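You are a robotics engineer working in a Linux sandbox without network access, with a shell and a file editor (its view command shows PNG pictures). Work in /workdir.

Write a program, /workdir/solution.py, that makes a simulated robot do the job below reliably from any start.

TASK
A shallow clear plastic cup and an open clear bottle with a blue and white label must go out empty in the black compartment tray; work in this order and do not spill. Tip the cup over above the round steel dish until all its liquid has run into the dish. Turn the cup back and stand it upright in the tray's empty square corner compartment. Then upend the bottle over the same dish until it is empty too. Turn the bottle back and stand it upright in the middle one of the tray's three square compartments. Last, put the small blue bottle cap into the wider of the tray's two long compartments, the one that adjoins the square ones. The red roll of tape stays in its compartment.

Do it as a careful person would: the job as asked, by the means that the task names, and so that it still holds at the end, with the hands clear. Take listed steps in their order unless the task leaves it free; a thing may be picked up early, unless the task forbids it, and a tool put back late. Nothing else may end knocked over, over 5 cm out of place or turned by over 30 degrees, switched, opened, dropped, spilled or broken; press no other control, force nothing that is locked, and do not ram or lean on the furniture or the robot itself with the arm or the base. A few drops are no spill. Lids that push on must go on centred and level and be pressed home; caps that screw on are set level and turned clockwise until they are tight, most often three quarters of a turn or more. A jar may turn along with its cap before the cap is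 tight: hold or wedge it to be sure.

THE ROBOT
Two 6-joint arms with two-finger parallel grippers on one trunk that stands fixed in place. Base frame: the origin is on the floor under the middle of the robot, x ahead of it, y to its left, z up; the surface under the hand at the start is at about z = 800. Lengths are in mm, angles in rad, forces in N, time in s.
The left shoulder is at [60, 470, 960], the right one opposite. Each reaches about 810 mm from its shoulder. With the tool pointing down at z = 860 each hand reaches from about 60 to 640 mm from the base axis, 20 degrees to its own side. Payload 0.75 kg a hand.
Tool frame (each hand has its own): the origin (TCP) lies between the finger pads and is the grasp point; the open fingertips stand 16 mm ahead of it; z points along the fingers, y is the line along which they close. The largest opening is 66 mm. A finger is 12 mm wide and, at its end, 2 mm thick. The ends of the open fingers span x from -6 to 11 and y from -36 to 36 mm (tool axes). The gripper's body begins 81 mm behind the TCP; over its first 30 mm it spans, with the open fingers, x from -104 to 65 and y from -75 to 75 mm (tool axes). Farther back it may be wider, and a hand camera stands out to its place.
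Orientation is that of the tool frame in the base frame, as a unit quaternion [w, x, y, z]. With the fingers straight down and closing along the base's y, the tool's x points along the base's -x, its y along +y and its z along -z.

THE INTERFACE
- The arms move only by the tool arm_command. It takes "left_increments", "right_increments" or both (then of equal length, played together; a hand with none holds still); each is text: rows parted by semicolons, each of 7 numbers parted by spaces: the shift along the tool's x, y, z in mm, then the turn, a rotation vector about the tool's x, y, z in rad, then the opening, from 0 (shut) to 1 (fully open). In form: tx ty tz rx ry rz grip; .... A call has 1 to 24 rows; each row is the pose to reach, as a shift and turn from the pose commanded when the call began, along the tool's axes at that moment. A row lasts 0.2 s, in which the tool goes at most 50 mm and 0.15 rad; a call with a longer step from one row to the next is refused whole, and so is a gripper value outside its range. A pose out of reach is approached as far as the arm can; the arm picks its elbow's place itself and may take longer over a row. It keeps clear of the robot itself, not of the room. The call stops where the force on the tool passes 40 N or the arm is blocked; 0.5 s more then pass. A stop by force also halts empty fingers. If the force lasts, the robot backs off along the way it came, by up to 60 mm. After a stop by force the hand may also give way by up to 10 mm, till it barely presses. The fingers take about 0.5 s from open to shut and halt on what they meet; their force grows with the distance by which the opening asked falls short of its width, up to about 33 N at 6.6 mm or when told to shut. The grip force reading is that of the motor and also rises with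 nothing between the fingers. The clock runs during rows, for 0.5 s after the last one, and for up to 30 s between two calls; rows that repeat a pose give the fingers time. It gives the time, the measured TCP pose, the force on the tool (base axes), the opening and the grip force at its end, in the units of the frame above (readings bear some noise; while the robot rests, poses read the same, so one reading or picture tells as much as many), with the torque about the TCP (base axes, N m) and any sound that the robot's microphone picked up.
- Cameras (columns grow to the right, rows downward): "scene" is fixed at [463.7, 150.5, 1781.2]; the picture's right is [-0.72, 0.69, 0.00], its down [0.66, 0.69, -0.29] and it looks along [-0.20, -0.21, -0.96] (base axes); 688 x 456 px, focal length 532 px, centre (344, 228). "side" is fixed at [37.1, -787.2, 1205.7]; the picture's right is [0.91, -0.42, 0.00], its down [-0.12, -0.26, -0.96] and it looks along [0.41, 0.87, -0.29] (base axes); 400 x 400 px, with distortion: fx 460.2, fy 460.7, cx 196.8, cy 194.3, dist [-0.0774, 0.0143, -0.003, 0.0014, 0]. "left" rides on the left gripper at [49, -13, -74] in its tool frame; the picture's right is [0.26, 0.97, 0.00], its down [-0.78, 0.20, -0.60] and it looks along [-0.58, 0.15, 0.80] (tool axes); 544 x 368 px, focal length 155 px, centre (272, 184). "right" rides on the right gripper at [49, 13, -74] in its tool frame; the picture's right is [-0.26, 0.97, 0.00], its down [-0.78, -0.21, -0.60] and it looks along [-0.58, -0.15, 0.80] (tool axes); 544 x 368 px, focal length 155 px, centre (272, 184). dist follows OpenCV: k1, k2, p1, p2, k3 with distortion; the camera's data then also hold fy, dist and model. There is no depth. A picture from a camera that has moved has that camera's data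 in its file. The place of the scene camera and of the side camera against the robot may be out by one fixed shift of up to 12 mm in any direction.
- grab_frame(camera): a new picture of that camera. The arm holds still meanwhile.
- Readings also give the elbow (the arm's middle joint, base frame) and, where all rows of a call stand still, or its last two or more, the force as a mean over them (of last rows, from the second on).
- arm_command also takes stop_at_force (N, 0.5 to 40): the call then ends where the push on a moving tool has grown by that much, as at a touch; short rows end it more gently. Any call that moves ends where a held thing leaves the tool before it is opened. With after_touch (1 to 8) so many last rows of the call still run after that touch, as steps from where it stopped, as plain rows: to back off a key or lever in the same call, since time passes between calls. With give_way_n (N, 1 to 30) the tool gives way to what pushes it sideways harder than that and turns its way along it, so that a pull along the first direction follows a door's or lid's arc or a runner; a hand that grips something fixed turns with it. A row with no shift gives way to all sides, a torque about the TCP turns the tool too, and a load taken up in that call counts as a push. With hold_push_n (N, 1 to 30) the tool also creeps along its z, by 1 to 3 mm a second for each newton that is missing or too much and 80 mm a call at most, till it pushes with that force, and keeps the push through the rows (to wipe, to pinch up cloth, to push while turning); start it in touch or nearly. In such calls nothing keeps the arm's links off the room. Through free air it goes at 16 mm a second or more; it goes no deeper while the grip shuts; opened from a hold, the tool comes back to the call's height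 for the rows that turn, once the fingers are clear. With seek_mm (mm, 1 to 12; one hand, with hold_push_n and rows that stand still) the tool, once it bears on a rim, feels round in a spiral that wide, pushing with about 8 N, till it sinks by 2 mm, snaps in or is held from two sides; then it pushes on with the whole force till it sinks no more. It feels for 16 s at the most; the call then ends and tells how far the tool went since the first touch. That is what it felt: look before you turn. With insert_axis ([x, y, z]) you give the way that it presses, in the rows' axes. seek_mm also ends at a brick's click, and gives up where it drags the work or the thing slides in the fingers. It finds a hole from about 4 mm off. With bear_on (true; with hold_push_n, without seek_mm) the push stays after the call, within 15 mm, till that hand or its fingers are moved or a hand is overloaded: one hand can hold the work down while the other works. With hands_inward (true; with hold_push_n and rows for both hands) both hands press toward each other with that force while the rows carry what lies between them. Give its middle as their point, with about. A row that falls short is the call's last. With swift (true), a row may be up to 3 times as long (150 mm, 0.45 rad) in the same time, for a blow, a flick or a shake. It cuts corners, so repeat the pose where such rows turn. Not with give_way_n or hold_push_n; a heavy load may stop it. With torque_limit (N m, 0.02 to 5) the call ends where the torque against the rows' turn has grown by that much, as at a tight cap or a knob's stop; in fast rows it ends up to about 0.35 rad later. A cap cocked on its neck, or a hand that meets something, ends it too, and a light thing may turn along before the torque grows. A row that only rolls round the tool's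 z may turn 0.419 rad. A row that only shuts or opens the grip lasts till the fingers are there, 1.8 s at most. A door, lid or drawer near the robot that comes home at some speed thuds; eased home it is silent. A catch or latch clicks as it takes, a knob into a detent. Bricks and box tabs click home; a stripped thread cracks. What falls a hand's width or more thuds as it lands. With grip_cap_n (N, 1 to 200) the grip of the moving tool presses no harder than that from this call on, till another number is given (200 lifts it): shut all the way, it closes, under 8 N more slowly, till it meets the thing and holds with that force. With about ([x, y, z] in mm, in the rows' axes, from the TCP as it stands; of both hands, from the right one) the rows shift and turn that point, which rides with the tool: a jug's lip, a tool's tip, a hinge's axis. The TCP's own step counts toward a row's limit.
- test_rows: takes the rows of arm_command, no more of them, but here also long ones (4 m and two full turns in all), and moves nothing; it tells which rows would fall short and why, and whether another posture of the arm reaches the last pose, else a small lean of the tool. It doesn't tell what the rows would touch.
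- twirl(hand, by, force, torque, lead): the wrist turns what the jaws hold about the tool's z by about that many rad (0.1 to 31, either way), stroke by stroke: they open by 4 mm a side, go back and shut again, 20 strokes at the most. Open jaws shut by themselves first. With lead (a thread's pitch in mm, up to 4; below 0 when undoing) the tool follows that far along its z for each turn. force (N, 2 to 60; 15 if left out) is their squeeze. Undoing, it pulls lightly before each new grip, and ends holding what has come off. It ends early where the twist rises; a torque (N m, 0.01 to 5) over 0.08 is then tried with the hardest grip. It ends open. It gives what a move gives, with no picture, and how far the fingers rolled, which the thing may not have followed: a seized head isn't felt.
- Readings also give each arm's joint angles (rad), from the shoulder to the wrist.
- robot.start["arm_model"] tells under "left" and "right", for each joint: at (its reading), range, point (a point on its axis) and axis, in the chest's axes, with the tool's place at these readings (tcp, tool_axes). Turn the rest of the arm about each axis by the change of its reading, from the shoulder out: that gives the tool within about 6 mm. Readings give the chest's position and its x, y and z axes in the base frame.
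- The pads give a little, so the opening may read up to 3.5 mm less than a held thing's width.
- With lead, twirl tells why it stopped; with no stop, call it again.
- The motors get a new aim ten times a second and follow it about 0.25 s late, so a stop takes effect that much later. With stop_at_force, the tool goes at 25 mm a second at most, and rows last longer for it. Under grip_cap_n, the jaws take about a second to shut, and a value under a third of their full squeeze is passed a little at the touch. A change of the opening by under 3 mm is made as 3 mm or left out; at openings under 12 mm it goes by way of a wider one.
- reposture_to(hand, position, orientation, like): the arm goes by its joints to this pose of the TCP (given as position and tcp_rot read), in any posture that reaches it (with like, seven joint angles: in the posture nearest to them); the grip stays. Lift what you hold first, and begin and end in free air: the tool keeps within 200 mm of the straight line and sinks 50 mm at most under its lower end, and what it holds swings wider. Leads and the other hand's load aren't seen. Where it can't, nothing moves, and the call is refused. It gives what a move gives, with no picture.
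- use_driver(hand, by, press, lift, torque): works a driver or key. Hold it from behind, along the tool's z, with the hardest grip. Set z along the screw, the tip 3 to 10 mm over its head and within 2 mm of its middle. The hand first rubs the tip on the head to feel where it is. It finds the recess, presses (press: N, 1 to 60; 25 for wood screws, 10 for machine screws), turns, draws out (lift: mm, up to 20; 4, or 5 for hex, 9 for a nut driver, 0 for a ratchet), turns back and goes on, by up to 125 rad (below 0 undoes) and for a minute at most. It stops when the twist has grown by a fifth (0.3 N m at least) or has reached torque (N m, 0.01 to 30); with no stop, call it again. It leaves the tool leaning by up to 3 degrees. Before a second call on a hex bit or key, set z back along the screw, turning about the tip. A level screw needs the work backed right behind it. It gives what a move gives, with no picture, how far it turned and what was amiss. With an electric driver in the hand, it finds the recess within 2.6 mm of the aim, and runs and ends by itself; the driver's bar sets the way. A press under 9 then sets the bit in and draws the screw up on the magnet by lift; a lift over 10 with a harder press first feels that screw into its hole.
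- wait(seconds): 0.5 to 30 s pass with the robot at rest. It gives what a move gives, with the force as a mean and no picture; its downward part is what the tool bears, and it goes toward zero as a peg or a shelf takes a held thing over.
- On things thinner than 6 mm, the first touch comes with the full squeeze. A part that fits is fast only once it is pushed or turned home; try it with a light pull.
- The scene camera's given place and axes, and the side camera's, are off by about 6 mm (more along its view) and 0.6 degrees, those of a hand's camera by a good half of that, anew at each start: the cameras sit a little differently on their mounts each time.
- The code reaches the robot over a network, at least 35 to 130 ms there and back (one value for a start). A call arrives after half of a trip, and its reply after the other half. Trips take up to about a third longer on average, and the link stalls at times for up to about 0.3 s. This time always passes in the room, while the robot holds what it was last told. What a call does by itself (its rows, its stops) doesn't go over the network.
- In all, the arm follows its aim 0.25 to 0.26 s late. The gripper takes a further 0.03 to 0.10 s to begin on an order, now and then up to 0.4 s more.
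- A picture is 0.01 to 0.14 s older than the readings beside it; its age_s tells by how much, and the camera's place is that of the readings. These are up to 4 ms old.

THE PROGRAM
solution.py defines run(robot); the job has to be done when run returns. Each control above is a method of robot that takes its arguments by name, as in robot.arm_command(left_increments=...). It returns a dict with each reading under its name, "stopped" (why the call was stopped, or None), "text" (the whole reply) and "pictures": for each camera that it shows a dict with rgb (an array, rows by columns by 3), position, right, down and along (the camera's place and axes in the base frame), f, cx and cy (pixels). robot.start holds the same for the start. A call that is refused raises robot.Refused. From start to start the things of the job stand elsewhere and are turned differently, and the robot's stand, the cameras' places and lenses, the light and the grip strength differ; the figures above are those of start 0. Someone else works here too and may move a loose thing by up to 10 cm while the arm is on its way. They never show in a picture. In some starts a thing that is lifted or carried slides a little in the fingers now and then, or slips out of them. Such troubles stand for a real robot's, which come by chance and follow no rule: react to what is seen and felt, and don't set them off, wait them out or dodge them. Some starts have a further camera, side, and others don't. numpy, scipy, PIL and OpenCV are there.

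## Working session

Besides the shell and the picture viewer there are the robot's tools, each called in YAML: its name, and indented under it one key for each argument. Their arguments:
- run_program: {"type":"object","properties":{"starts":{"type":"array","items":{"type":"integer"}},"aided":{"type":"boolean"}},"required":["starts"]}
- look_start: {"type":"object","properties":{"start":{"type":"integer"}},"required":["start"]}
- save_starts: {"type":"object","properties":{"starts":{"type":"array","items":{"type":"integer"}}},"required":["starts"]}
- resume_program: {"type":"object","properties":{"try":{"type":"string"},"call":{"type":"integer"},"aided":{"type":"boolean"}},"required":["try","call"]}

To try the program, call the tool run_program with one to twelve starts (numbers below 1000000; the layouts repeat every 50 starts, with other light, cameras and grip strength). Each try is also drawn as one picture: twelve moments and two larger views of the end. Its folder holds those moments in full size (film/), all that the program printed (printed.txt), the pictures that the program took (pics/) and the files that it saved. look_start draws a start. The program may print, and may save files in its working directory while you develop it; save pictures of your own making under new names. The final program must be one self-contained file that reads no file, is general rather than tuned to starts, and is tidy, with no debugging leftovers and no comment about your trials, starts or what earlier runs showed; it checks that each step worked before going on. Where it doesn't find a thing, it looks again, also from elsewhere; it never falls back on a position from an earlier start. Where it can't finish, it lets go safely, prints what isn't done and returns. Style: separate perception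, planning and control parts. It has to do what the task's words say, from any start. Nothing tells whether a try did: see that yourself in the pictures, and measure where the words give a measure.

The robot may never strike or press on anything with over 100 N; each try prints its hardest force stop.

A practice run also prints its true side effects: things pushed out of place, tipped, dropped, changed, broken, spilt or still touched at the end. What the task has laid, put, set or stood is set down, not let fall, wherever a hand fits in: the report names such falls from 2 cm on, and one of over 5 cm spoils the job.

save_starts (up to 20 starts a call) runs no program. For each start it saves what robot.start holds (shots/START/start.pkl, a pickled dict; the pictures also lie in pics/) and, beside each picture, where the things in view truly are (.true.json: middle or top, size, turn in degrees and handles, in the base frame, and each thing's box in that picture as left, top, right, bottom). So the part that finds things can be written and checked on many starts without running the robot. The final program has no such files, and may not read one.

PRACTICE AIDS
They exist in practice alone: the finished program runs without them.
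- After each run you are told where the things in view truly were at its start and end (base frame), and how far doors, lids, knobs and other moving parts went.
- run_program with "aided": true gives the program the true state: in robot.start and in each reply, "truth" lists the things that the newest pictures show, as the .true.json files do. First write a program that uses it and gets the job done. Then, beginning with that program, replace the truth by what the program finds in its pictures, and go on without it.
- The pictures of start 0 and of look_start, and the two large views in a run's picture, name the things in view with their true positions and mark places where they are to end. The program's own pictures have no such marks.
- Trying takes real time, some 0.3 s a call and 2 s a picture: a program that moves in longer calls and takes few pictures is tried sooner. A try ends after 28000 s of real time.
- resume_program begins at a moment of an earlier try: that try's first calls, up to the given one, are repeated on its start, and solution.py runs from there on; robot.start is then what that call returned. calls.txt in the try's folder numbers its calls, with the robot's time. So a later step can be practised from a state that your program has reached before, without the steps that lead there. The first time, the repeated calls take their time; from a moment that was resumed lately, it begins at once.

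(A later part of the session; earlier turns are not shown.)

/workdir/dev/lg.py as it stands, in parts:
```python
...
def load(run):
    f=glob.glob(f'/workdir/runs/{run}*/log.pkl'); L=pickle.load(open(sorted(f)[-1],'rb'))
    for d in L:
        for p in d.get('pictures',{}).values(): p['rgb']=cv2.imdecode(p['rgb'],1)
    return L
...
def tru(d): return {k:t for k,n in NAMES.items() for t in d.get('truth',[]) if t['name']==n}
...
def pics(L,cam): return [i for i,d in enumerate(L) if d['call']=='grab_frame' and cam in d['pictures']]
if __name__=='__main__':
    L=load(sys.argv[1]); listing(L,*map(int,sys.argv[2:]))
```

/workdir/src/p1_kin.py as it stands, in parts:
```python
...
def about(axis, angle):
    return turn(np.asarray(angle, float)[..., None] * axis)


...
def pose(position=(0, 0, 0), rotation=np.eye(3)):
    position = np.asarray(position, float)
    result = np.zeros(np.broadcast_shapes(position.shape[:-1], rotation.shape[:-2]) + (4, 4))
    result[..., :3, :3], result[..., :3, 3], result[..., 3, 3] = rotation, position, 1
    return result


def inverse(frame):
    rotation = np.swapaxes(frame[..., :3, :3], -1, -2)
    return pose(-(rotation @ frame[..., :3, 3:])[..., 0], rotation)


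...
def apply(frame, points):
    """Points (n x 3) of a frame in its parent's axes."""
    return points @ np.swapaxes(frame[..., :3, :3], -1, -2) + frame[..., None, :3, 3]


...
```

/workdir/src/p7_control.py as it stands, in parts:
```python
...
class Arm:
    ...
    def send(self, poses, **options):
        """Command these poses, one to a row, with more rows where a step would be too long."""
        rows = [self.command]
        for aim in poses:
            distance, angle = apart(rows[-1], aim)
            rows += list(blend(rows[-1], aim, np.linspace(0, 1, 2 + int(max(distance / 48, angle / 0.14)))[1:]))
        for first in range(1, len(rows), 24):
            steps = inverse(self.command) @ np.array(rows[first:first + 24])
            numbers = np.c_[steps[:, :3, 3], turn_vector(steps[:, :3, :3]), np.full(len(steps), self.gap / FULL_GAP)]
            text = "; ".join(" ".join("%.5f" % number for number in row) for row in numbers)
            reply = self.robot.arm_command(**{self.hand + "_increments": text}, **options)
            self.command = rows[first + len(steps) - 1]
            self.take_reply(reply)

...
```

```bash
cd /workdir/dev; export OMP_NUM_THREADS=1 OPENBLAS_NUM_THREADS=1; cat > tl.py <<'EOF'
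from lg import *
def in_tray(T,k):
    tr=pose([*T['tray']['centre'][:2],800],about(Z,np.radians(T['tray']['yaw']+90))); return apply(inverse(tr),np.array([T[k]['centre']]))[0].round().astype(int)
def track(L,a=0,b=9999):
    last={}; out=[]; T={}; held=None; rel=None
    for i,d in enumerate(L):
        if not a<=i<=b: continue
        if d['call']=='note' and not d['text'].startswith(('amiss','search','retry','tilt')): out.append(f"{i} {d['text'][:90]}".replace('  ',' '))
        if d.get('stopped'): out.append(f"{i} STOP {d['stopped'][:100]}")
        if d['call']=='note' and d['text'].startswith('gripped'): held=d['text'].split()[1]
        T.update(tru(d))
        if held and d['call']=='arm_command':
            txt=[v for k,v in d['kw'].items() if 'incre' in k][0]
            if float(txt.split()[-1])>0: out.append(f"{i} let {held} {rel}"); last.pop(held,None); wait=held; held=None
            elif held in T and 'tray' in T: rel=(in_tray(T,held),T[held]['tilt'])
        for k,t in tru(d).items():
            c=np.array(t['centre'])
            if k!=held:
                if k in last and np.abs(c-last[k]).max()>=(2 if k=='tray' else 5 if k=='dish' else 12): out.append(f"{i} MOVED {k}{c-last[k]}t{t.get('tilt')}"); last[k]=c
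                last.setdefault(k,c)
    print(' | '.join(out)); print('   END',*[f"{k}{in_tray(T,k)}t{T[k]['tilt']}" for k in ('cup','bottle','cap')])
if __name__=='__main__':
    for r in sorted(glob.glob(f'/workdir/runs/{sys.argv[1]}*/log.pkl')): r=r.split('/')[-2]; print('==',r); track(load(r+'/../'+r))
EOF
sed -i "s#f=glob.glob(f'/workdir/runs/{run}\*/log.pkl')#f=glob.glob(f'/workdir/runs/{run}/log.pkl') or glob.glob(f'/workdir/runs/{run}*/log.pkl')#" lg.py; python tl.py 009
```

```text
== 009_start2
9 errand cup right 52.64 | 24 gripped cup 3.5 | 31 pour cup 0.86 115.08 | 46 goal cup [-39.8 75.8 12.9] | 57 let cup (array([-40,  77,  30]), 3) | 67 errand bottle right 23.0 | 84 gripped bottle 51.7 | 91 pour bottle 2.9 138.55 | 107 goal bottle [-38.5  0.  4. ] | 117 let bottle (array([-36,   0,  82]), 1) | 127 errand cap right 67.0 | 143 TROUBLE the cap isn't where it was | 154 errand cap right 67.0 | 171 TROUBLE the cap isn't where it was | 182 errand cap right 67.0 | 197 TROUBLE the cap isn't where it was | 208 errand cap right 67.0 | 221 TROUBLE the cap isn't where it was | 233 errand cap right 67.0 | 249 TROUBLE the cap isn't where it was | 260 errand cap right 67.0 | 276 TROUBLE the cap isn't where it was | 287 errand cap right 67.0 | 301 TROUBLE the cap isn't where it was | 313 errand cap right 67.0 | 326 TROUBLE the cap isn't where it was
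   END cup[-40  76  25]t4 bottle[-36  -2  78]t0 cap[105 240   8]t0
== 009_start3
9 errand cup left 52.64 | 23 gripped cup 2.2 | 32 pour cup 1.35 115.21 | 45 goal cup [-39.8  75.8  12.33] | 58 let cup (array([-41,  75,  31]), 1) | 68 errand bottle left 23.0 | 85 gripped bottle 50.8 | 93 pour bottle 2.88 138.22 | 112 goal bottle [-38.5 -0.  4. ] | 124 let bottle (array([-37,   2,  79]), 1) | 134 errand cap left 82.0 | 147 gripped cap 26.5 | 153 TROUBLE the cap can't be set down as it is held | 163 goal cap [410. 50.  0.] | 174 let cap (array([ 29, 179,   9]), 2) | 183 errand cap right 67.0 | 202 gripped cap 26.5 | 210 goal cap [ 21. -60.  4.] | 224 let cap (array([ 20, -60,  13]), 4)
   END cup[-40  75  26]t0 bottle[-36   1  78]t0 cap[ 20 -60  12]t0
== 009_start5
9 errand cup left 59.83 | 22 gripped cup 3.5 | 32 pour cup 2.11 115.16 | 46 goal cup [-39.8  75.8  14.47] | 56 let cup (array([-40,  76,  32]), 1) | 66 errand bottle right 23.0 | 84 gripped bottle 51.6 | 93 pour bottle 2.96 138.23 | 113 goal bottle [-38.5 -0.  4. ] | 122 let bottle (array([-38,   0,  81]), 6) | 133 errand cap right 67.0 | 145 gripped cap 26.7 | 153 goal cap [ 21.  -60.   4.95] | 163 MOVED tray[2. 2. 0.]t0 | 166 let cap (array([ 18, -59,  15]), 15)
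   END cup[-39  76  25]t3 bottle[-31   0  78]t0 cap[ 19 -59  12]t0
== 009_start6
9 errand cup left 45.2 | 24 gripped cup 3.4 | 36 TROUBLE the dish isn't where it was | 56 pour cup 1.52 115.01 | 73 goal cup [-39.8  75.8  11.33] | 84 let cup (array([-40,  75,  29]), 1) | 94 errand bottle left 23.0 | 112 gripped bottle 51.3 | 127 pour bottle 2.89 138.04 | 142 goal bottle [-38.5 -0.  4. ] | 153 let bottle (array([-38,   0,  79]), 3) | 163 errand cap left 74.0 | 174 gripped cap 26.6 | 178 TROUBLE the cap can't be set down as it is held | 188 goal cap [470. 50.  0.] | 199 let cap (array([133, 182,   9]), 3) | 208 errand cap right 60.0 | 223 gripped cap 26.6 | 232 goal cap [ 21.  -60.   8.88] | 242 let cap (array([ 19, -59,  17]), 11)
   END cup[-39  75  22]t1 bottle[-36  -3  78]t0 cap[ 20 -59  12]t0
```

```bash
cd /workdir; ls; wc -l src/*.py; cat dev/build.sh; ls dev; ls -d tries/* 2>/dev/null | tail -5; cat dev/wrap.py
```

```text
dev
pics
runs
shots
solution.py
src
start0
  227 src/p1_kin.py
  165 src/p2_shapes.py
  311 src/p3_percept.py
   86 src/p4_find.py
  113 src/p5_eyes.py
  357 src/p6_plan.py
  109 src/p7_control.py
  229 src/p8_job.py
 1597 total
#!/bin/bash
cd /workdir; cat src/p[0-9]*.py > solution.py; [ "$1" = final ] || cat dev/wrap.py >> solution.py; python -c "import solution" && wc -l solution.py
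a1.py
a10.py
a11.py
a12.py
a13.py
a2.py
a3.py
a4.py
a5.py
a6.py
a7.py
a8.py
a9.py
build.sh
c1.py
c2.py
c3.py
cal0.pkl
cal1.pkl
calib.py
calib2.py
crop.py
d0.txt
d1.py
d1.txt
d2.py
e1.py
e2.py
e3.py
e4.py
e5.py
e6.py
e7.py
ed.py
fit0.py
k1.py
lg.py
lib0.py
m1.png
m2.png
m3.png
mont.py
o5.pkl
off.py
pics.py
pl1.py
pl2.py
poses1.pkl
poses2.pkl
rp.py
sh.py
tab.py
tl.py
wrap.py


# ---- development only ----
import pickle, traceback
LOG, DEV = [], {}
def note(*a): LOG.append(dict(call='note', text=' '.join(str(np.round(x, 2)) if isinstance(x, (float, np.ndarray)) else str(x) for x in a)))
def snap(*cams):
    for c in cams:
        try: DEV['robot'].grab_frame(camera=c)
        except Exception: pass
class Logged:
    def __init__(s, robot):
        s._r, s.Refused = robot, robot.Refused
        s.start = s._add('start', {}, robot.start)
    def _add(s, name, kw, r):
        d = {k: v for k, v in r.items() if k not in ('pictures', 'arm_model')}
        d['call'], d['kw'] = name, kw
        if name in ('start', 'grab_frame'):
            d['pictures'] = {c: dict(p, rgb=cv2.imencode('.png', p['rgb'])[1]) for c, p in r['pictures'].items()}
        if 'est' in DEV and name == 'grab_frame': d['est'] = copy.deepcopy(DEV['est'].__dict__)
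        LOG.append(d)
        return {k: v for k, v in r.items() if k != 'truth'}
    def __getattr__(s, name):
        return lambda **kw: s._add(name, kw, getattr(s._r, name)(**kw))
_init, _follow, _run = Estimate.__init__, Arm.follow, run
def _i(s, start): _init(s, start); DEV['est'] = s
def logged(s, picture, m):
    [d for d in LOG if d['call'] == 'grab_frame' and picture.camera in d['pictures']][-1].update(post=copy.deepcopy(s.estimate.__dict__), match=dict(m._asdict(), mean=0, covariance=0))
def _w(s, path, *a, **k):
    _follow(s, path, *a, **k); LOG[-1].update(hand=s.hand, miss=path[-1] - s.joints, off=s.tool[:3, 3] - forward(s.hand, path[-1])[:3, 3], goal=path[-1])
Estimate.__init__, Arm.follow = _i, _w
def run(robot):
    DEV['robot'] = Logged(robot)
    try: _run(DEV['robot'])
    except Exception: print(traceback.format_exc()[-900:])
    finally: pickle.dump(LOG, open('log.pkl', 'wb'))
```

```bash
cd /workdir; cat src/p8_job.py
```

```text
# ======================================================================================
# The job
# ======================================================================================

ATTEMPTS = 8
GRIP_WIDTHS = {"cup": (1.0, 9.0), "bottle": (44.0, 58.0), "cap": (19.0, 31.0)}


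class Job:
    def __init__(self, robot):
        self.robot, self.eyes = robot, Eyes(robot)
        self.estimate = self.eyes.estimate
        self.arms = {hand: Arm(robot, self.estimate, hand) for hand in HANDS}
        self.arm, self.grip = None, None
        self.way_out = None                 # while the fingers are among things, the way to draw them out
        self.spots = np.zeros((0, 3))       # bare places on the bench

    def obstacles(self, arm):
        return Obstacles(self.estimate, arm.hand)

    def held(self, name):
        """The pose of the held thing in the tool frame."""
        return self.estimate.relative(name, self.arm.hand)

    def travel(self, arm, joints):
        name = self.estimate.held_by(arm.hand)
        thing = self.held(name) if name else None
        path = plan_transit(self.obstacles(arm), arm.joints, joints,
                            tip_balls(max(arm.gap, arm.width), name, thing), thing[:3, 2] if name else None)
        arm.follow(path[1:], 0.7 if name in self.eyes.full else 1.0)

    def confirm(self, *names, twice=False):
        """Make sure that these things are where they are thought to be: with the hand's camera, else from above."""
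        missing = set(names) - self.eyes.look(self.arm.hand, names)
        if missing or twice:
            missing -= self.eyes.look("scene", missing)
        if missing:
            raise Trouble("the %s isn't where it was" % " and the ".join(missing))

    def survey(self, needed):
        """Find all things from above, and the needed ones from elsewhere if that fails."""
        picture = self.eyes.picture("scene")
        missing = set(needed) - self.eyes.fit(picture, THINGS, search=True)
        self.spots = bare_spots(self.estimate, picture)
        for arm in self.arms.values():
            if missing and not self.estimate.held_by(arm.hand):
                for posture in LOOKOUTS:
                    if missing:
                        self.travel(arm, posture)
                        missing -= self.eyes.look(arm.hand, missing, search=True)
                self.travel(arm, PARK)
        if missing:
            raise Trouble("the %s isn't to be seen" % " and the ".join(missing))

    def holds(self, name):
        low, high = GRIP_WIDTHS[name]
        return self.arm.gap == 0 and low < self.arm.width < high

    def check_hold(self, name):
        if not self.holds(name):
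            raise Trouble("the %s isn't in the fingers" % name)

    def pick(self, name):
        estimate = self.estimate
        hand, self.grip = choose_grip(estimate, name, self.eyes.tape_end, name in self.eyes.full, self.spots)
        note("errand", name, hand, np.degrees(np.arcsin(-self.grip.thing[2, 2])))
        arm, grip = self.arms[hand], self.grip
        self.arm = arm
        self.eyes.look(hand)
        plan = plan_pick(self.obstacles(arm), name, estimate.frame(name)[:3, 3], grip)
        axes = (plan.tool[-1] @ grip.thing)[:3, :3]

        def aim(station):
            return pose(estimate.frame(name)[:3, 3] + axes @ station, axes) @ inverse(grip.thing)

        self.travel(arm, plan.joints[0])
        self.confirm(name)
        arm.jaws(grip.gap)
        for station in grip.approach[name != "bottle":]:
            arm.go(aim(station))
            self.way_out = axes @ unit(grip.approach[1])
            self.confirm(name)
        arm.go(aim(grip.approach[-1]))
        arm.jaws(0)
        note("gripped", name, arm.width)
        self.check_hold(name)
        self.eyes.take(name, hand, grip.thing)
        self.eyes.look(hand, [name])
        self.way_out = Z
        arm.go(shifted(arm.tool, 30 * Z), tolerance=5)
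        self.check_hold(name)
        self.confirm(name)

    def pour(self, name):
        """Empty the held thing into the dish. False if that can't be done as it is held."""
        estimate, arm = self.estimate, self.arm
        for _ in range(3):
            thing, dish = self.held(name), estimate.frame("dish")[:3, 3]
            plan = plan_pour(self.obstacles(arm), name, dish, thing)
            if np.isinf(plan.cost):
                return False
            self.travel(arm, plan.joints[0])
            self.confirm(name, "dish", twice=True)
            slide, twist = apart(thing, self.held(name))
            if slide < 4 and twist < 0.08 and np.linalg.norm(dish - estimate.frame("dish")[:3, 3]) < 4:
                break
        tilts = tilt(plan.tool @ thing)
        first = max(np.argmax(tilts > POURS[name].runs_from), 1)
        speeds = np.where((tilts > POURS[name].runs_from) & (tilts < POURS[name].runs_to), POUR_SPEEDS[name], 0.8)
        note("pour", name, plan.cost, np.degrees(tilts[-1]))
        arm.follow(plan.joints[:first], 0.8)
        arm.follow(plan.joints[first:], speeds[first:])
        arm.rest(3)
        self.eyes.look(arm.hand, [name])
        note("tilt", np.degrees(tilt(estimate.frame(name))))
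        emptied = tilt(estimate.frame(name)) > FULL_TILTS[name].min() - 0.15
        arm.follow(plan.joints[::-1], 0.8)
        self.check_hold(name)
        if not emptied:
            raise Trouble("the %s wasn't tipped far enough" % name)
        self.eyes.full.discard(name)
        self.confirm(name)
        return True

    def place(self, name, base, goals):
        """Set the held thing down on the tray or the bench, at one of goals(thing). False if none can be reached."""
        estimate, arm = self.estimate, self.arm
        for _ in range(2):
            thing = self.held(name)
            plan = plan_place(self.obstacles(arm), name, *goals(thing), thing)
            if np.isinf(plan.cost):
                return False
            goal = inverse(estimate.frame(base)) @ plan.tool[-1] @ thing
            self.travel(arm, plan.joints[0])
            self.confirm(*{name, base} - {"bench"}, twice=True)
            if np.all(np.less(apart(thing, self.held(name)), (4, 0.12))):
                break

        def aim(up):
            return shifted(estimate.frame(base) @ goal, up * Z) @ inverse(self.held(name))

        note("goal", name, goal[:3, 3])
        for height in (42, 22):
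            arm.go(aim(max(height - goal[2, 3], 7)))
            self.confirm(*{name, base} - {"bench"}, twice=height > 30)
        arm.go(aim(0), touching=name == "bottle" or goal[2, 3] < 7)
        snap(arm.hand, "side")
        self.release(name)
        return True

    def release(self, name):
        frame = self.estimate.frame(name)
        self.arm.jaws(RELEASE_GAPS[name])
        self.way_out = frame[:3, :3] @ unit(self.grip.approach[1])
        self.eyes.put(name, pose(frame[:3, 3] * [1, 1, 0]), 3)
        self.eyes.allow_move("tray", 8)
        snap(self.arm.hand, "side")
        self.withdraw()

    def withdraw(self):
        """Back the empty hand out the way it came, and park it."""
        arm = self.arm
        if self.way_out is not None:
            arm.go(shifted(arm.tool, 65 * self.way_out), tolerance=8)
            self.way_out = None
            self.eyes.look(arm.hand)
        self.travel(arm, PARK)
        arm.jaws(FULL_GAP)

    def recover(self, name):
        """After a trouble, get the working arm out of the way, with whatever it still holds."""
        estimate, arm = self.estimate, self.arm
        arm.rest()
        self.eyes.look("scene", THINGS, search=True)
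        if estimate.held_by(arm.hand) and self.holds(name):
            arm.go(shifted(arm.tool, 40 * Z), tolerance=8)
            self.travel(arm, waiting_posture(arm.hand, self.held(name)))
            return
        if estimate.held_by(arm.hand):
            self.eyes.put(name, pose(estimate.frame(name)[:3, 3] * [1, 1, 0]))
        if arm.gap == 0:
            arm.jaws(self.grip.gap)
        self.withdraw()

    def in_place(self, name):
        return in_compartment(name, self.estimate.relative(name, "tray"), self.eyes.tape_end)

    def attempt(self, name):
        """Carry on with a thing from wherever it is now. True once it is seen in its place."""
        estimate, eyes = self.estimate, self.eyes
        full, held = name in eyes.full, estimate.parents.get(name) == "grip"
        self.survey(["tray"] + ["dish"] * full + [name] * (not held))
        if not held:
            if self.in_place(name) and not full:
                return True
            self.pick(name)
        if not ((not full or self.pour(name))
                and self.place(name, "tray", lambda thing: tray_goals(name, estimate.frame("tray"), eyes.tape_end, thing))):
            goals = bench_goals(stopovers(estimate, name, eyes.tape_end, self.spots))
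            if not self.place(name, "bench", lambda thing: goals):
                raise Trouble("the %s can't be set down as it is held" % name)
        return False

    def put_away(self, name):
        for _ in range(ATTEMPTS):
            try:
                if self.attempt(name):
                    return True
            except Trouble as trouble:
                print("%s: %s" % (name, trouble))
                note("TROUBLE", trouble)
                if self.arm:
                    self.recover(name)
        return False

    def run(self):
        for hand in HANDS[::-1]:
            self.arms[hand].reposture(PARK)
        for name in ("cup", "bottle", "cap"):
            if not self.put_away(name):
                print("Not done:", name)
                return
        print("Done.")


def run(robot):
    Job(robot).run()
```

```bash
cd /workdir; cat src/p1_kin.py src/p2_shapes.py
```

```text
"""Empty a cup and a bottle into the steel dish, stand both in the parts tray, and add the cap.

Parts: geometry and kinematics, perception, planning, control, the job.
Lengths are in mm, angles in rad. Poses are 4 x 4 matrices; most functions also take stacks of them.
"""
import copy
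import itertools
from collections import namedtuple

import cv2
import numpy as np
from scipy.spatial.transform import Rotation

# ======================================================================================
# Geometry and kinematics
# ======================================================================================

X, Y, Z = np.eye(3)


class Trouble(Exception):
    """A step didn't work, or can't be planned."""


def unit(v):
    return v / np.maximum(np.linalg.norm(v, axis=-1, keepdims=True), 1e-9)


def turn(vector):
    """Rotation matrices of rotation vectors."""
    v = np.asarray(vector, float)
    angle = np.linalg.norm(v, axis=-1)[..., None, None]
    x, y, z = np.moveaxis(unit(v), -1, 0)
    cross = np.stack([0 * x, -z, y, z, 0 * x, -x, -y, x, 0 * x], -1).reshape(v.shape[:-1] + (3, 3))
    return np.eye(3) + np.sin(angle) * cross + (1 - np.cos(angle)) * cross @ cross


def about(axis, angle):
    return turn(np.asarray(angle, float)[..., None] * axis)


def turn_vector(rotation):
    return Rotation.from_matrix(rotation).as_rotvec()


def pose(position=(0, 0, 0), rotation=np.eye(3)):
    position = np.asarray(position, float)
    result = np.zeros(np.broadcast_shapes(position.shape[:-1], rotation.shape[:-2]) + (4, 4))
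    result[..., :3, :3], result[..., :3, 3], result[..., 3, 3] = rotation, position, 1
    return result


def inverse(frame):
    rotation = np.swapaxes(frame[..., :3, :3], -1, -2)
    return pose(-(rotation @ frame[..., :3, 3:])[..., 0], rotation)


def nudge(six):
    """The pose of a shift and a rotation vector."""
    return pose(six[..., :3], turn(six[..., 3:]))


def apply(frame, points):
    """Points (n x 3) of a frame in its parent's axes."""
    return points @ np.swapaxes(frame[..., :3, :3], -1, -2) + frame[..., None, :3, 3]


def shifted(frame, shift):
    return pose(frame[..., :3, 3] + shift, frame[..., :3, :3])


def blend(a, b, shares):
    """Poses on the straight way from a to b."""
    shares = np.asarray(shares, float)[:, None]
    swing = turn_vector(b[:3, :3] @ a[:3, :3].T)
    return pose(a[:3, 3] + shares * (b[:3, 3] - a[:3, 3]), turn(shares * swing) @ a[:3, :3])


def apart(a, b):
    """Distance and angle between poses."""
    trace = np.sum(a[..., :3, :3] * b[..., :3, :3], axis=(-1, -2))
    return (np.linalg.norm(a[..., :3, 3] - b[..., :3, 3], axis=-1),
            np.arccos(np.clip((trace - 1) / 2, -1, 1)))


def flat(angle):
    """Level unit vectors at these headings."""
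    angle = np.asarray(angle, float)
    return np.stack([np.cos(angle), np.sin(angle), 0 * angle], -1)


def tilt(frame):
    return np.arccos(np.clip(frame[..., 2, 2], -1, 1))


HANDS = ("left", "right")
SHOULDER = {"left": np.array([60.0, 470, 960]), "right": np.array([60.0, -470, 960])}
MIRROR = {"left": -1, "right": 1}
UPPER_ARM, FOREARM, WRIST_TO_TCP = np.array([60.0, 0, 300]), 300.0, 199.7
LEVEL_TOOL = np.array([[0.0, 0, 1], [0, 1, 0], [-1, 0, 0]])
FULL_GAP = 66.0
BENCH_Z = 800.0
# The elbow stays bent: on a stretched arm the joints' friction reads as a force that stops the move.
JOINT_LOW = np.array([-0.9, -1.6, 0.8, -2.9, -1.72, -2.92])
JOINT_HIGH = np.array([1.9, 1.15, 2.85, 2.9, 2.08, 2.92])


def other_hand(hand):
    return HANDS[1 - HANDS.index(hand)]


def tool_axes(heading, pitch, roll=0.0):
    """Tool orientation: fingers along the heading, dipped by pitch; with no roll the camera is underneath."""
    return about(Z, heading) @ about(Y, pitch) @ about(X, roll) @ LEVEL_TOOL


def heading_to(hand, point):
    way = np.asarray(point)[..., :2] - SHOULDER[hand][:2]
    return np.arctan2(way[..., 1], way[..., 0])


def arm_frames(hand, joints):
    """Frames of the upper arm, the forearm and the tool."""
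    q, side = np.moveaxis(np.asarray(joints, float), -1, 0), MIRROR[hand]
    upper = about(Z, side * q[0]) @ about(Y, q[1])
    fore = upper @ about(Y, q[2] - np.pi / 2)
    wrist = fore @ about(X, side * q[3]) @ about(Y, q[4]) @ about(X, side * q[5])
    elbow = SHOULDER[hand] + upper @ UPPER_ARM
    tcp = elbow + FOREARM * fore[..., 0] + WRIST_TO_TCP * wrist[..., 0]
    return pose(SHOULDER[hand], upper), pose(elbow, fore), pose(tcp, wrist @ LEVEL_TOOL)


def forward(hand, joints):
    return arm_frames(hand, joints)[2]


def solve(hand, tool, near=np.zeros(6)):
    """Joint angles of tool poses, with the wrist posture nearest to `near`; NaN out of reach."""
    side, upper, offset = MIRROR[hand], np.linalg.norm(UPPER_ARM), np.arctan2(UPPER_ARM[0], UPPER_ARM[2])
    way = tool[..., :3, 3] - WRIST_TO_TCP * tool[..., :3, 2] - SHOULDER[hand]
    heading, out = np.arctan2(way[..., 1], way[..., 0]), np.hypot(way[..., 0], way[..., 1])
    cosine = (out ** 2 + way[..., 2] ** 2 - upper ** 2 - FOREARM ** 2) / (2 * upper * FOREARM)
    bend = np.arccos(np.where(np.abs(cosine) <= 1, cosine, np.nan))
    lean = np.arctan2(out, way[..., 2]) - np.arctan2(FOREARM * np.sin(bend), upper + FOREARM * np.cos(bend))
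    fore = about(Z, heading) @ about(Y, lean + bend - np.pi / 2)
    m = np.swapaxes(fore, -1, -2) @ tool[..., :3, :3] @ LEVEL_TOOL.T
    postures = [np.stack([side * heading, lean - offset, bend + offset,
                          side * np.arctan2(flip * m[..., 1, 0], -flip * m[..., 2, 0]),
                          flip * np.arccos(np.clip(m[..., 0, 0], -1, 1)),
                          side * np.arctan2(flip * m[..., 0, 1], flip * m[..., 0, 2])], -1) for flip in (1, -1)]
    first, second = (np.abs(q - near)[..., 3] + np.abs(q - near)[..., 4] for q in postures)
    return np.where((first <= second)[..., None], *postures)


def reach(hand, tool, joints):
    """Joint angles for a tool pose near that of `joints`. Where the wrist is straight, the heading gives way."""
    weights, seed = np.array([1, 1, 1, 150, 150, 40]), joints
    for _ in range(6):
        frames = forward(hand, joints + np.r_[np.zeros((1, 6)), 1e-4 * np.eye(6)])
        misses = weights * np.c_[tool[:3, 3] - frames[:, :3, 3],
                                 turn_vector(tool[:3, :3] @ np.swapaxes(frames[:, :3, :3], 1, 2))]
        slopes = (misses[0] - misses[1:]) / 1e-4
        joints = joints + np.linalg.solve(slopes @ slopes.T + 25 * np.eye(6), slopes @ misses[0] + 25 * (seed - joints))
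    return joints


def straight_path(hand, joints, tool):
    """Joint angles along the straight way of the tool to a pose."""
    begin, path = forward(hand, joints), [joints]
    distance, angle = apart(begin, tool)
    for step in blend(begin, tool, np.linspace(0, 1, 2 + int(distance / 15 + angle / 0.15))[1:]):
        path.append(reach(hand, step, path[-1]))


def in_range(joints, slack=0.0):
    return np.all((joints >= JOINT_LOW - slack) & (joints <= JOINT_HIGH + slack), axis=-1)


def joint_loads(hand, joints):
    """Torques (N m) that the arm's own weight puts on its joints."""
    def heights(q):
        upper, fore, tool = arm_frames(hand, q)
        return (0.8 * apply(upper, 0.7 * UPPER_ARM[None]) + 0.73 * apply(fore, 0.6 * FOREARM * X[None])
                + 0.72 * apply(tool, np.array([[-15.0, 0, -110]])))[..., 0, 2]
    return -9.81e-3 * (heights(joints + 1e-4 * np.eye(6)) - heights(joints)) / 1e-4


def balls_along(start, end, radius, count):
    return np.c_[np.linspace(start, end, count), np.broadcast_to(radius, count)]


# The robot's shape as balls (x, y, z, radius) in the frames of its links.
UPPER_ARM_BALLS = np.r_[balls_along((0, 0, 0), (0, 0, 290), 42, 7), [[60, 0, 300, 50]]]
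FOREARM_BALLS = balls_along((40, 0, 0), (300, 0, 0), 38, 8)
GRIPPER_BALLS = np.concatenate([
    balls_along((0, 0, -190), (0, 0, -125), 42, 3),
    *(balls_along((x, -58, -93), (x, 58, -93), 19, 6) for x in (-18, 10)),
    balls_along((-45, 0, -110), (-60, 0, -115), 20, 2),
    *(balls_along((x, -9, z), (x, 9, z), 19, 2) for x, z in ((-76, -108), (-94, -121))),
    [[53, 13, -79, 15], [53, -13, -79, 15], [36, 0, -88, 15]]])
FINGER_BALLS = np.array([[4, 1, 12, 5], [2, 4, 2, 7], [0, 8, -10, 10], [-1, 12, -25, 14],
                         [-2, 17, -43, 19], [-4, 18, -63, 21]], float)


def finger_points(gap):
    """Points along the edges of the fingers' ends."""
    tip = np.array([[x, y, 17.0] for x in (-3, 9.5) for y in (0, 3)])
    root = np.array([[x, y, -25.0] for x in (-17, 18) for y in (0, 29)])
    points = np.linspace(tip, root, 22).reshape(-1, 3) + gap / 2 * Y
    return np.r_[points, points * [1, -1, 1]]


def moved_balls(frame, balls):
    centres = apply(frame, balls[:, :3])
    return np.concatenate([centres, np.broadcast_to(balls[:, 3:], centres.shape[:-1] + (1,))], -1)


def finger_balls(gap):
    return np.concatenate([(FINGER_BALLS + [0, gap / 2, 0, 0]) * [1, side, 1, 1] for side in (1, -1)])


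def arm_balls(hand, joints):
    """Balls of the arm and the gripper's body, without the fingers."""
    links = zip(arm_frames(hand, joints), (UPPER_ARM_BALLS, FOREARM_BALLS, GRIPPER_BALLS))
    return np.concatenate([moved_balls(frame, balls) for frame, balls in links], -2)


# ======================================================================================
# Perception: the things' shapes and the edges that they show
# ======================================================================================

# Each thing's frame lies in the middle of its foot, z up. Profiles are (radius, height) pairs.
CUP = np.array([[30.5, 0], [36.5, 26], [40.2, 31.8]])
CUP_POOL = np.array([31.4, 9.5])
BOTTLE = np.array([[27.3, 3], [27.3, 97], [11.3, 129], [10.5, 148]])
BOTTLE_RING = np.array([12.4, 131])
BOTTLE_BAND = np.array([77.6, 89])
BOTTLE_POOL = np.array([26.8, 14])
DISH = np.array([[37.5, 0], [44.8, 33.3]])
DISH_FLOOR = np.array([33.8, 6])
CAP = np.array([[13.8, 0.5], [13.2, 14.5]])
TAPE = np.array([[31.6, 0], [31.6, 19.5]])
TAPE_HOLE = np.array([20.0])
# The tray's y runs along its long side, its x from the square compartments to the long ones.
TRAY = np.array([84.6, 119.8, 16.6])          # half width, half length, corner radius
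TRAY_WALL = np.array([[0.0, 32], [11, 0]])    # (inset, height)
TRAY_FLOOR, TRAY_TOP, SQUARES_X, SQUARE_PITCH, LONG_X = 4.0, 32.6, -38.0, 74.0, 21.0
# The compartments' openings (least and most x and y): three square ones, the wide and the narrow long one.
OPENINGS = np.array([[[-80, -115], [-1, -38]], [[-80, -35.5], [-1, 35.5]], [[-80, 38], [-1, 115]],
                     [[1, -115], [41, 115]], [[43.5, -115], [80, 115]]])
# Corners of a finger's outline in the tool frame, y from its pad: outer edge, tip, tip, inner edge.
FINGER = np.array([[17.2, 20.2, -25], [8.65, 0.65, 17.9], [-1.0, 0.2, 16.4], [-22.5, 6.0, -45]])

LIGHT, BLUE, RED = range(3)
# A cue says how an edge looks: in which channel its inside differs from its outside, and by about how much.
# A ridge is a thin line; a lit edge counts only against the bench's lit top.
Cue = namedtuple("Cue", "channel contrast ridge lit", defaults=(False, False))
DARK, STEEL, CLEAR, SHEEN = (Cue(LIGHT, contrast) for contrast in (-0.3, -0.12, -0.06, 0.12))
CAP_BLUE, BAND_BLUE, RING_BLUE = Cue(BLUE, 0.2), Cue(BLUE, 0.07), Cue(BLUE, 0.1, ridge=True)
TAPE_RED, CUP_TINT, LIQUID = Cue(RED, 0.2), Cue(BLUE, -0.025), Cue(RED, -0.035)
DARK_ON_LIT = Cue(LIGHT, -0.3, lit=True)
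# How the same edges look against other backgrounds than the bench.
ELSEWHERE = {CUP_TINT: SHEEN, CLEAR: SHEEN, CAP_BLUE: DARK, DARK: CAP_BLUE}

# Points of an edge, with the way along it and the way out of the thing.
Edge = namedtuple("Edge", "points along outward cue")


def part(edge, keep):
    return Edge(edge.points[keep], edge.along[keep], edge.outward[keep], edge.cue)


def ring(radius, height, cue, count=24):
    outward = flat((np.arange(count) + 0.5) * 2 * np.pi / count)
    return Edge(radius * outward + height * Z, np.cross(Z, outward), outward, cue)


def silhouette(levels, eye):
    """Of the level outlines of a convex thing, the parts that lie outermost as seen from the eye."""
    ways = np.array([level.points for level in levels]) - eye
    out, down = np.sum(ways * levels[0].outward, -1), -ways[..., 2]
    outermost = np.arctan2(out, np.where(down[:, :1].sum() > 0, down, -down)).argmax(0)
    return [part(level, outermost == k) for k, level in enumerate(levels)]


def flanks(low, high, eye, cue, count):
    """The two side lines of a cone's silhouette."""
    slope, distance = (high[0] - low[0]) / (high[1] - low[1]), np.hypot(eye[0], eye[1])
    cosine = (low[0] + slope * (eye[2] - low[1])) / max(distance, 1e-6)
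    edges = []
    for side in (1, -1) if abs(cosine) < 0.9 else ():
        outward = flat(np.arctan2(eye[1], eye[0]) + side * np.arccos(cosine))
        ends = [r * outward + z * Z for r, z in (low, high)]
        points = np.linspace(*ends, count + 2)[1:-1]
        edges.append(Edge(points, 0 * points + unit(ends[1] - ends[0]), 0 * points + outward, cue))
    return edges


def tray_edges(eye):
    half_x, half_y, radius = TRAY
    corners = np.array([[1, 1, 0], [-1, 1, 0], [-1, -1, 0], [1, -1, 0]]) * [half_x - radius, half_y - radius, 0]
    centres, headings = [], []
    for k, count in enumerate((11, 16, 11, 16)):
        centres += [corners[k]] * 2 + list(np.linspace(corners[k], corners[(k + 1) % 4], count))
        headings += [k + 1 / 3, k + 2 / 3] + [k + 1] * count
    outward = flat(np.array(headings) * np.pi / 2)
    cue = DARK if np.linalg.norm(eye) > 600 else DARK_ON_LIT
    return silhouette([Edge(np.array(centres) + (radius - inset) * outward + z * Z, np.cross(Z, outward),
                            outward, cue) for inset, z in TRAY_WALL], eye)


def crossing(points, eye, height):
    """Where the lines of sight to these points pass this height."""
    shares = (height - points[:, 2:]) / np.maximum(eye[2] - points[:, 2:], 1e-3)
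    return (points + shares * (eye - points))[:, :2]


def compartment(points, margin=0.0):
    """Which compartment lies under each point (tray frame); -1 for a wall, -2 beside the tray."""
    places = points[..., None, :2]
    within = np.all((places > OPENINGS[:, 0] + margin) & (places < OPENINGS[:, 1] - margin), -1)
    return np.where(within.any(-1), within.argmax(-1), np.where(np.all(np.abs(points[..., :2]) < TRAY[:2], -1), -1, -2))


def behind_walls(points, eye):
    """Which points (tray frame) the tray's walls hide."""
    return (points[:, 2] < TRAY_TOP - 1) & (compartment(points) != compartment(crossing(points, eye, TRAY_TOP)))


def tape_edges(eye):
    hole = ring(TAPE_HOLE[0], TAPE[1, 1], TAPE_RED, 12)
    edges = [silhouette([ring(*level, TAPE_RED, 16) for level in TAPE], eye)[1], hole._replace(outward=-hole.outward)]
    return [part(edge, np.abs(crossing(edge.points, eye, 30)).max(1) < 35) for edge in edges]


def dish_edges(eye):
    rim, floor = ring(*DISH[1], STEEL, 32), ring(*DISH_FLOOR, SHEEN, 24)
    rim = silhouette([ring(*DISH[0], STEEL, 32), rim], eye)[1]
    return [rim, part(floor, np.linalg.norm(crossing(floor.points, eye, DISH[1, 1]), axis=1) < DISH[1, 0] - 4)]


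def cap_edges(eye):
    return silhouette([ring(*CAP[0], DARK, 24), ring(*CAP[1], CAP_BLUE, 24)], eye)


def cup_edges(eye):
    foot, rim = (ring(*level, CUP_TINT, 48) for level in CUP[::2])
    outline = silhouette([foot, rim], eye)
    return [outline[0], rim if eye[2] > CUP[2, 1] + 25 else outline[1], *flanks(CUP[0], CUP[1], eye, CUP_TINT, 4)]


def pool_edges(radius):
    return lambda eye: [ring(radius[0], 0, LIQUID, 24)] if eye[2] > 0.3 * np.hypot(eye[0], eye[1]) else []


def bottle_edges(eye):
    low, high = (ring(BOTTLE[0, 0], z, BAND_BLUE, 12) for z in BOTTLE_BAND)
    shoulder = silhouette([ring(*level, CLEAR, 16) for level in BOTTLE[:3]], eye)[1]
    edges = [ring(*BOTTLE_RING, RING_BLUE, 32), *flanks(BOTTLE[0], BOTTLE[1], eye, CLEAR, 14)]
    if eye[2] > BOTTLE[-1, 1]:
        edges.append(shoulder)
    if abs(eye[2] - BOTTLE_BAND[0]) < 2 * np.hypot(eye[0], eye[1]):
        edges += [low._replace(outward=0 * low.points - Z), high._replace(outward=0 * low.points + Z)]
    return edges


def finger_corners(gap):
    return [(FINGER + gap / 2 * Y) * [1, side, 1] for side in (1, -1)]


def finger_edges(gap):
    edges = []
    for side, corners in zip((1, -1), finger_corners(gap)):
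        for k, shares, outward in ((0, np.linspace(0.45, 0.95, 7), X), (1, np.array([0.35, 0.65]), -side * Y),
                                   (2, np.linspace(0.06, 0.85, 9), -side * Y)):
            points = corners[k] + shares[:, None] * (corners[k + 1] - corners[k])
            edges.append(Edge(points, 0 * points + unit(corners[k + 1] - corners[k]), 0 * points + outward, DARK))
    return edges


EDGES = {"tray": tray_edges, "tape": tape_edges, "dish": dish_edges, "cap": cap_edges, "cup": cup_edges,
         "bottle": bottle_edges, "cup pool": pool_edges(CUP_POOL), "bottle pool": pool_edges(BOTTLE_POOL)}
POOLS = {"cup": CUP_POOL, "bottle": BOTTLE_POOL}

# What hides things behind it, as balls.
SCREENS = {"bottle": balls_along(50 * Z, 70 * Z, 27, 2),
           "dish": np.c_[26 * flat(np.arange(8) * np.pi / 4) + 20 * Z, np.full(8, 16)]}
# Colours that a thing has to show: (radius, height) of a ring on or round it, channel, least and most value.
TONES = {"cap": [((7, 15), BLUE, 0.15, 1.5), ((7, 15), RED, -1, -0.08), ((24, 12), BLUE, -0.3, 0.1)],
         "dish": [((38, 26), LIGHT, 0.25, 1.0), ((38, 26), RED, -0.08, 0.08), ((38, 26), BLUE, -0.08, 0.1),
                  ((15, 26), LIGHT, 0.3, 2.5)]}
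```

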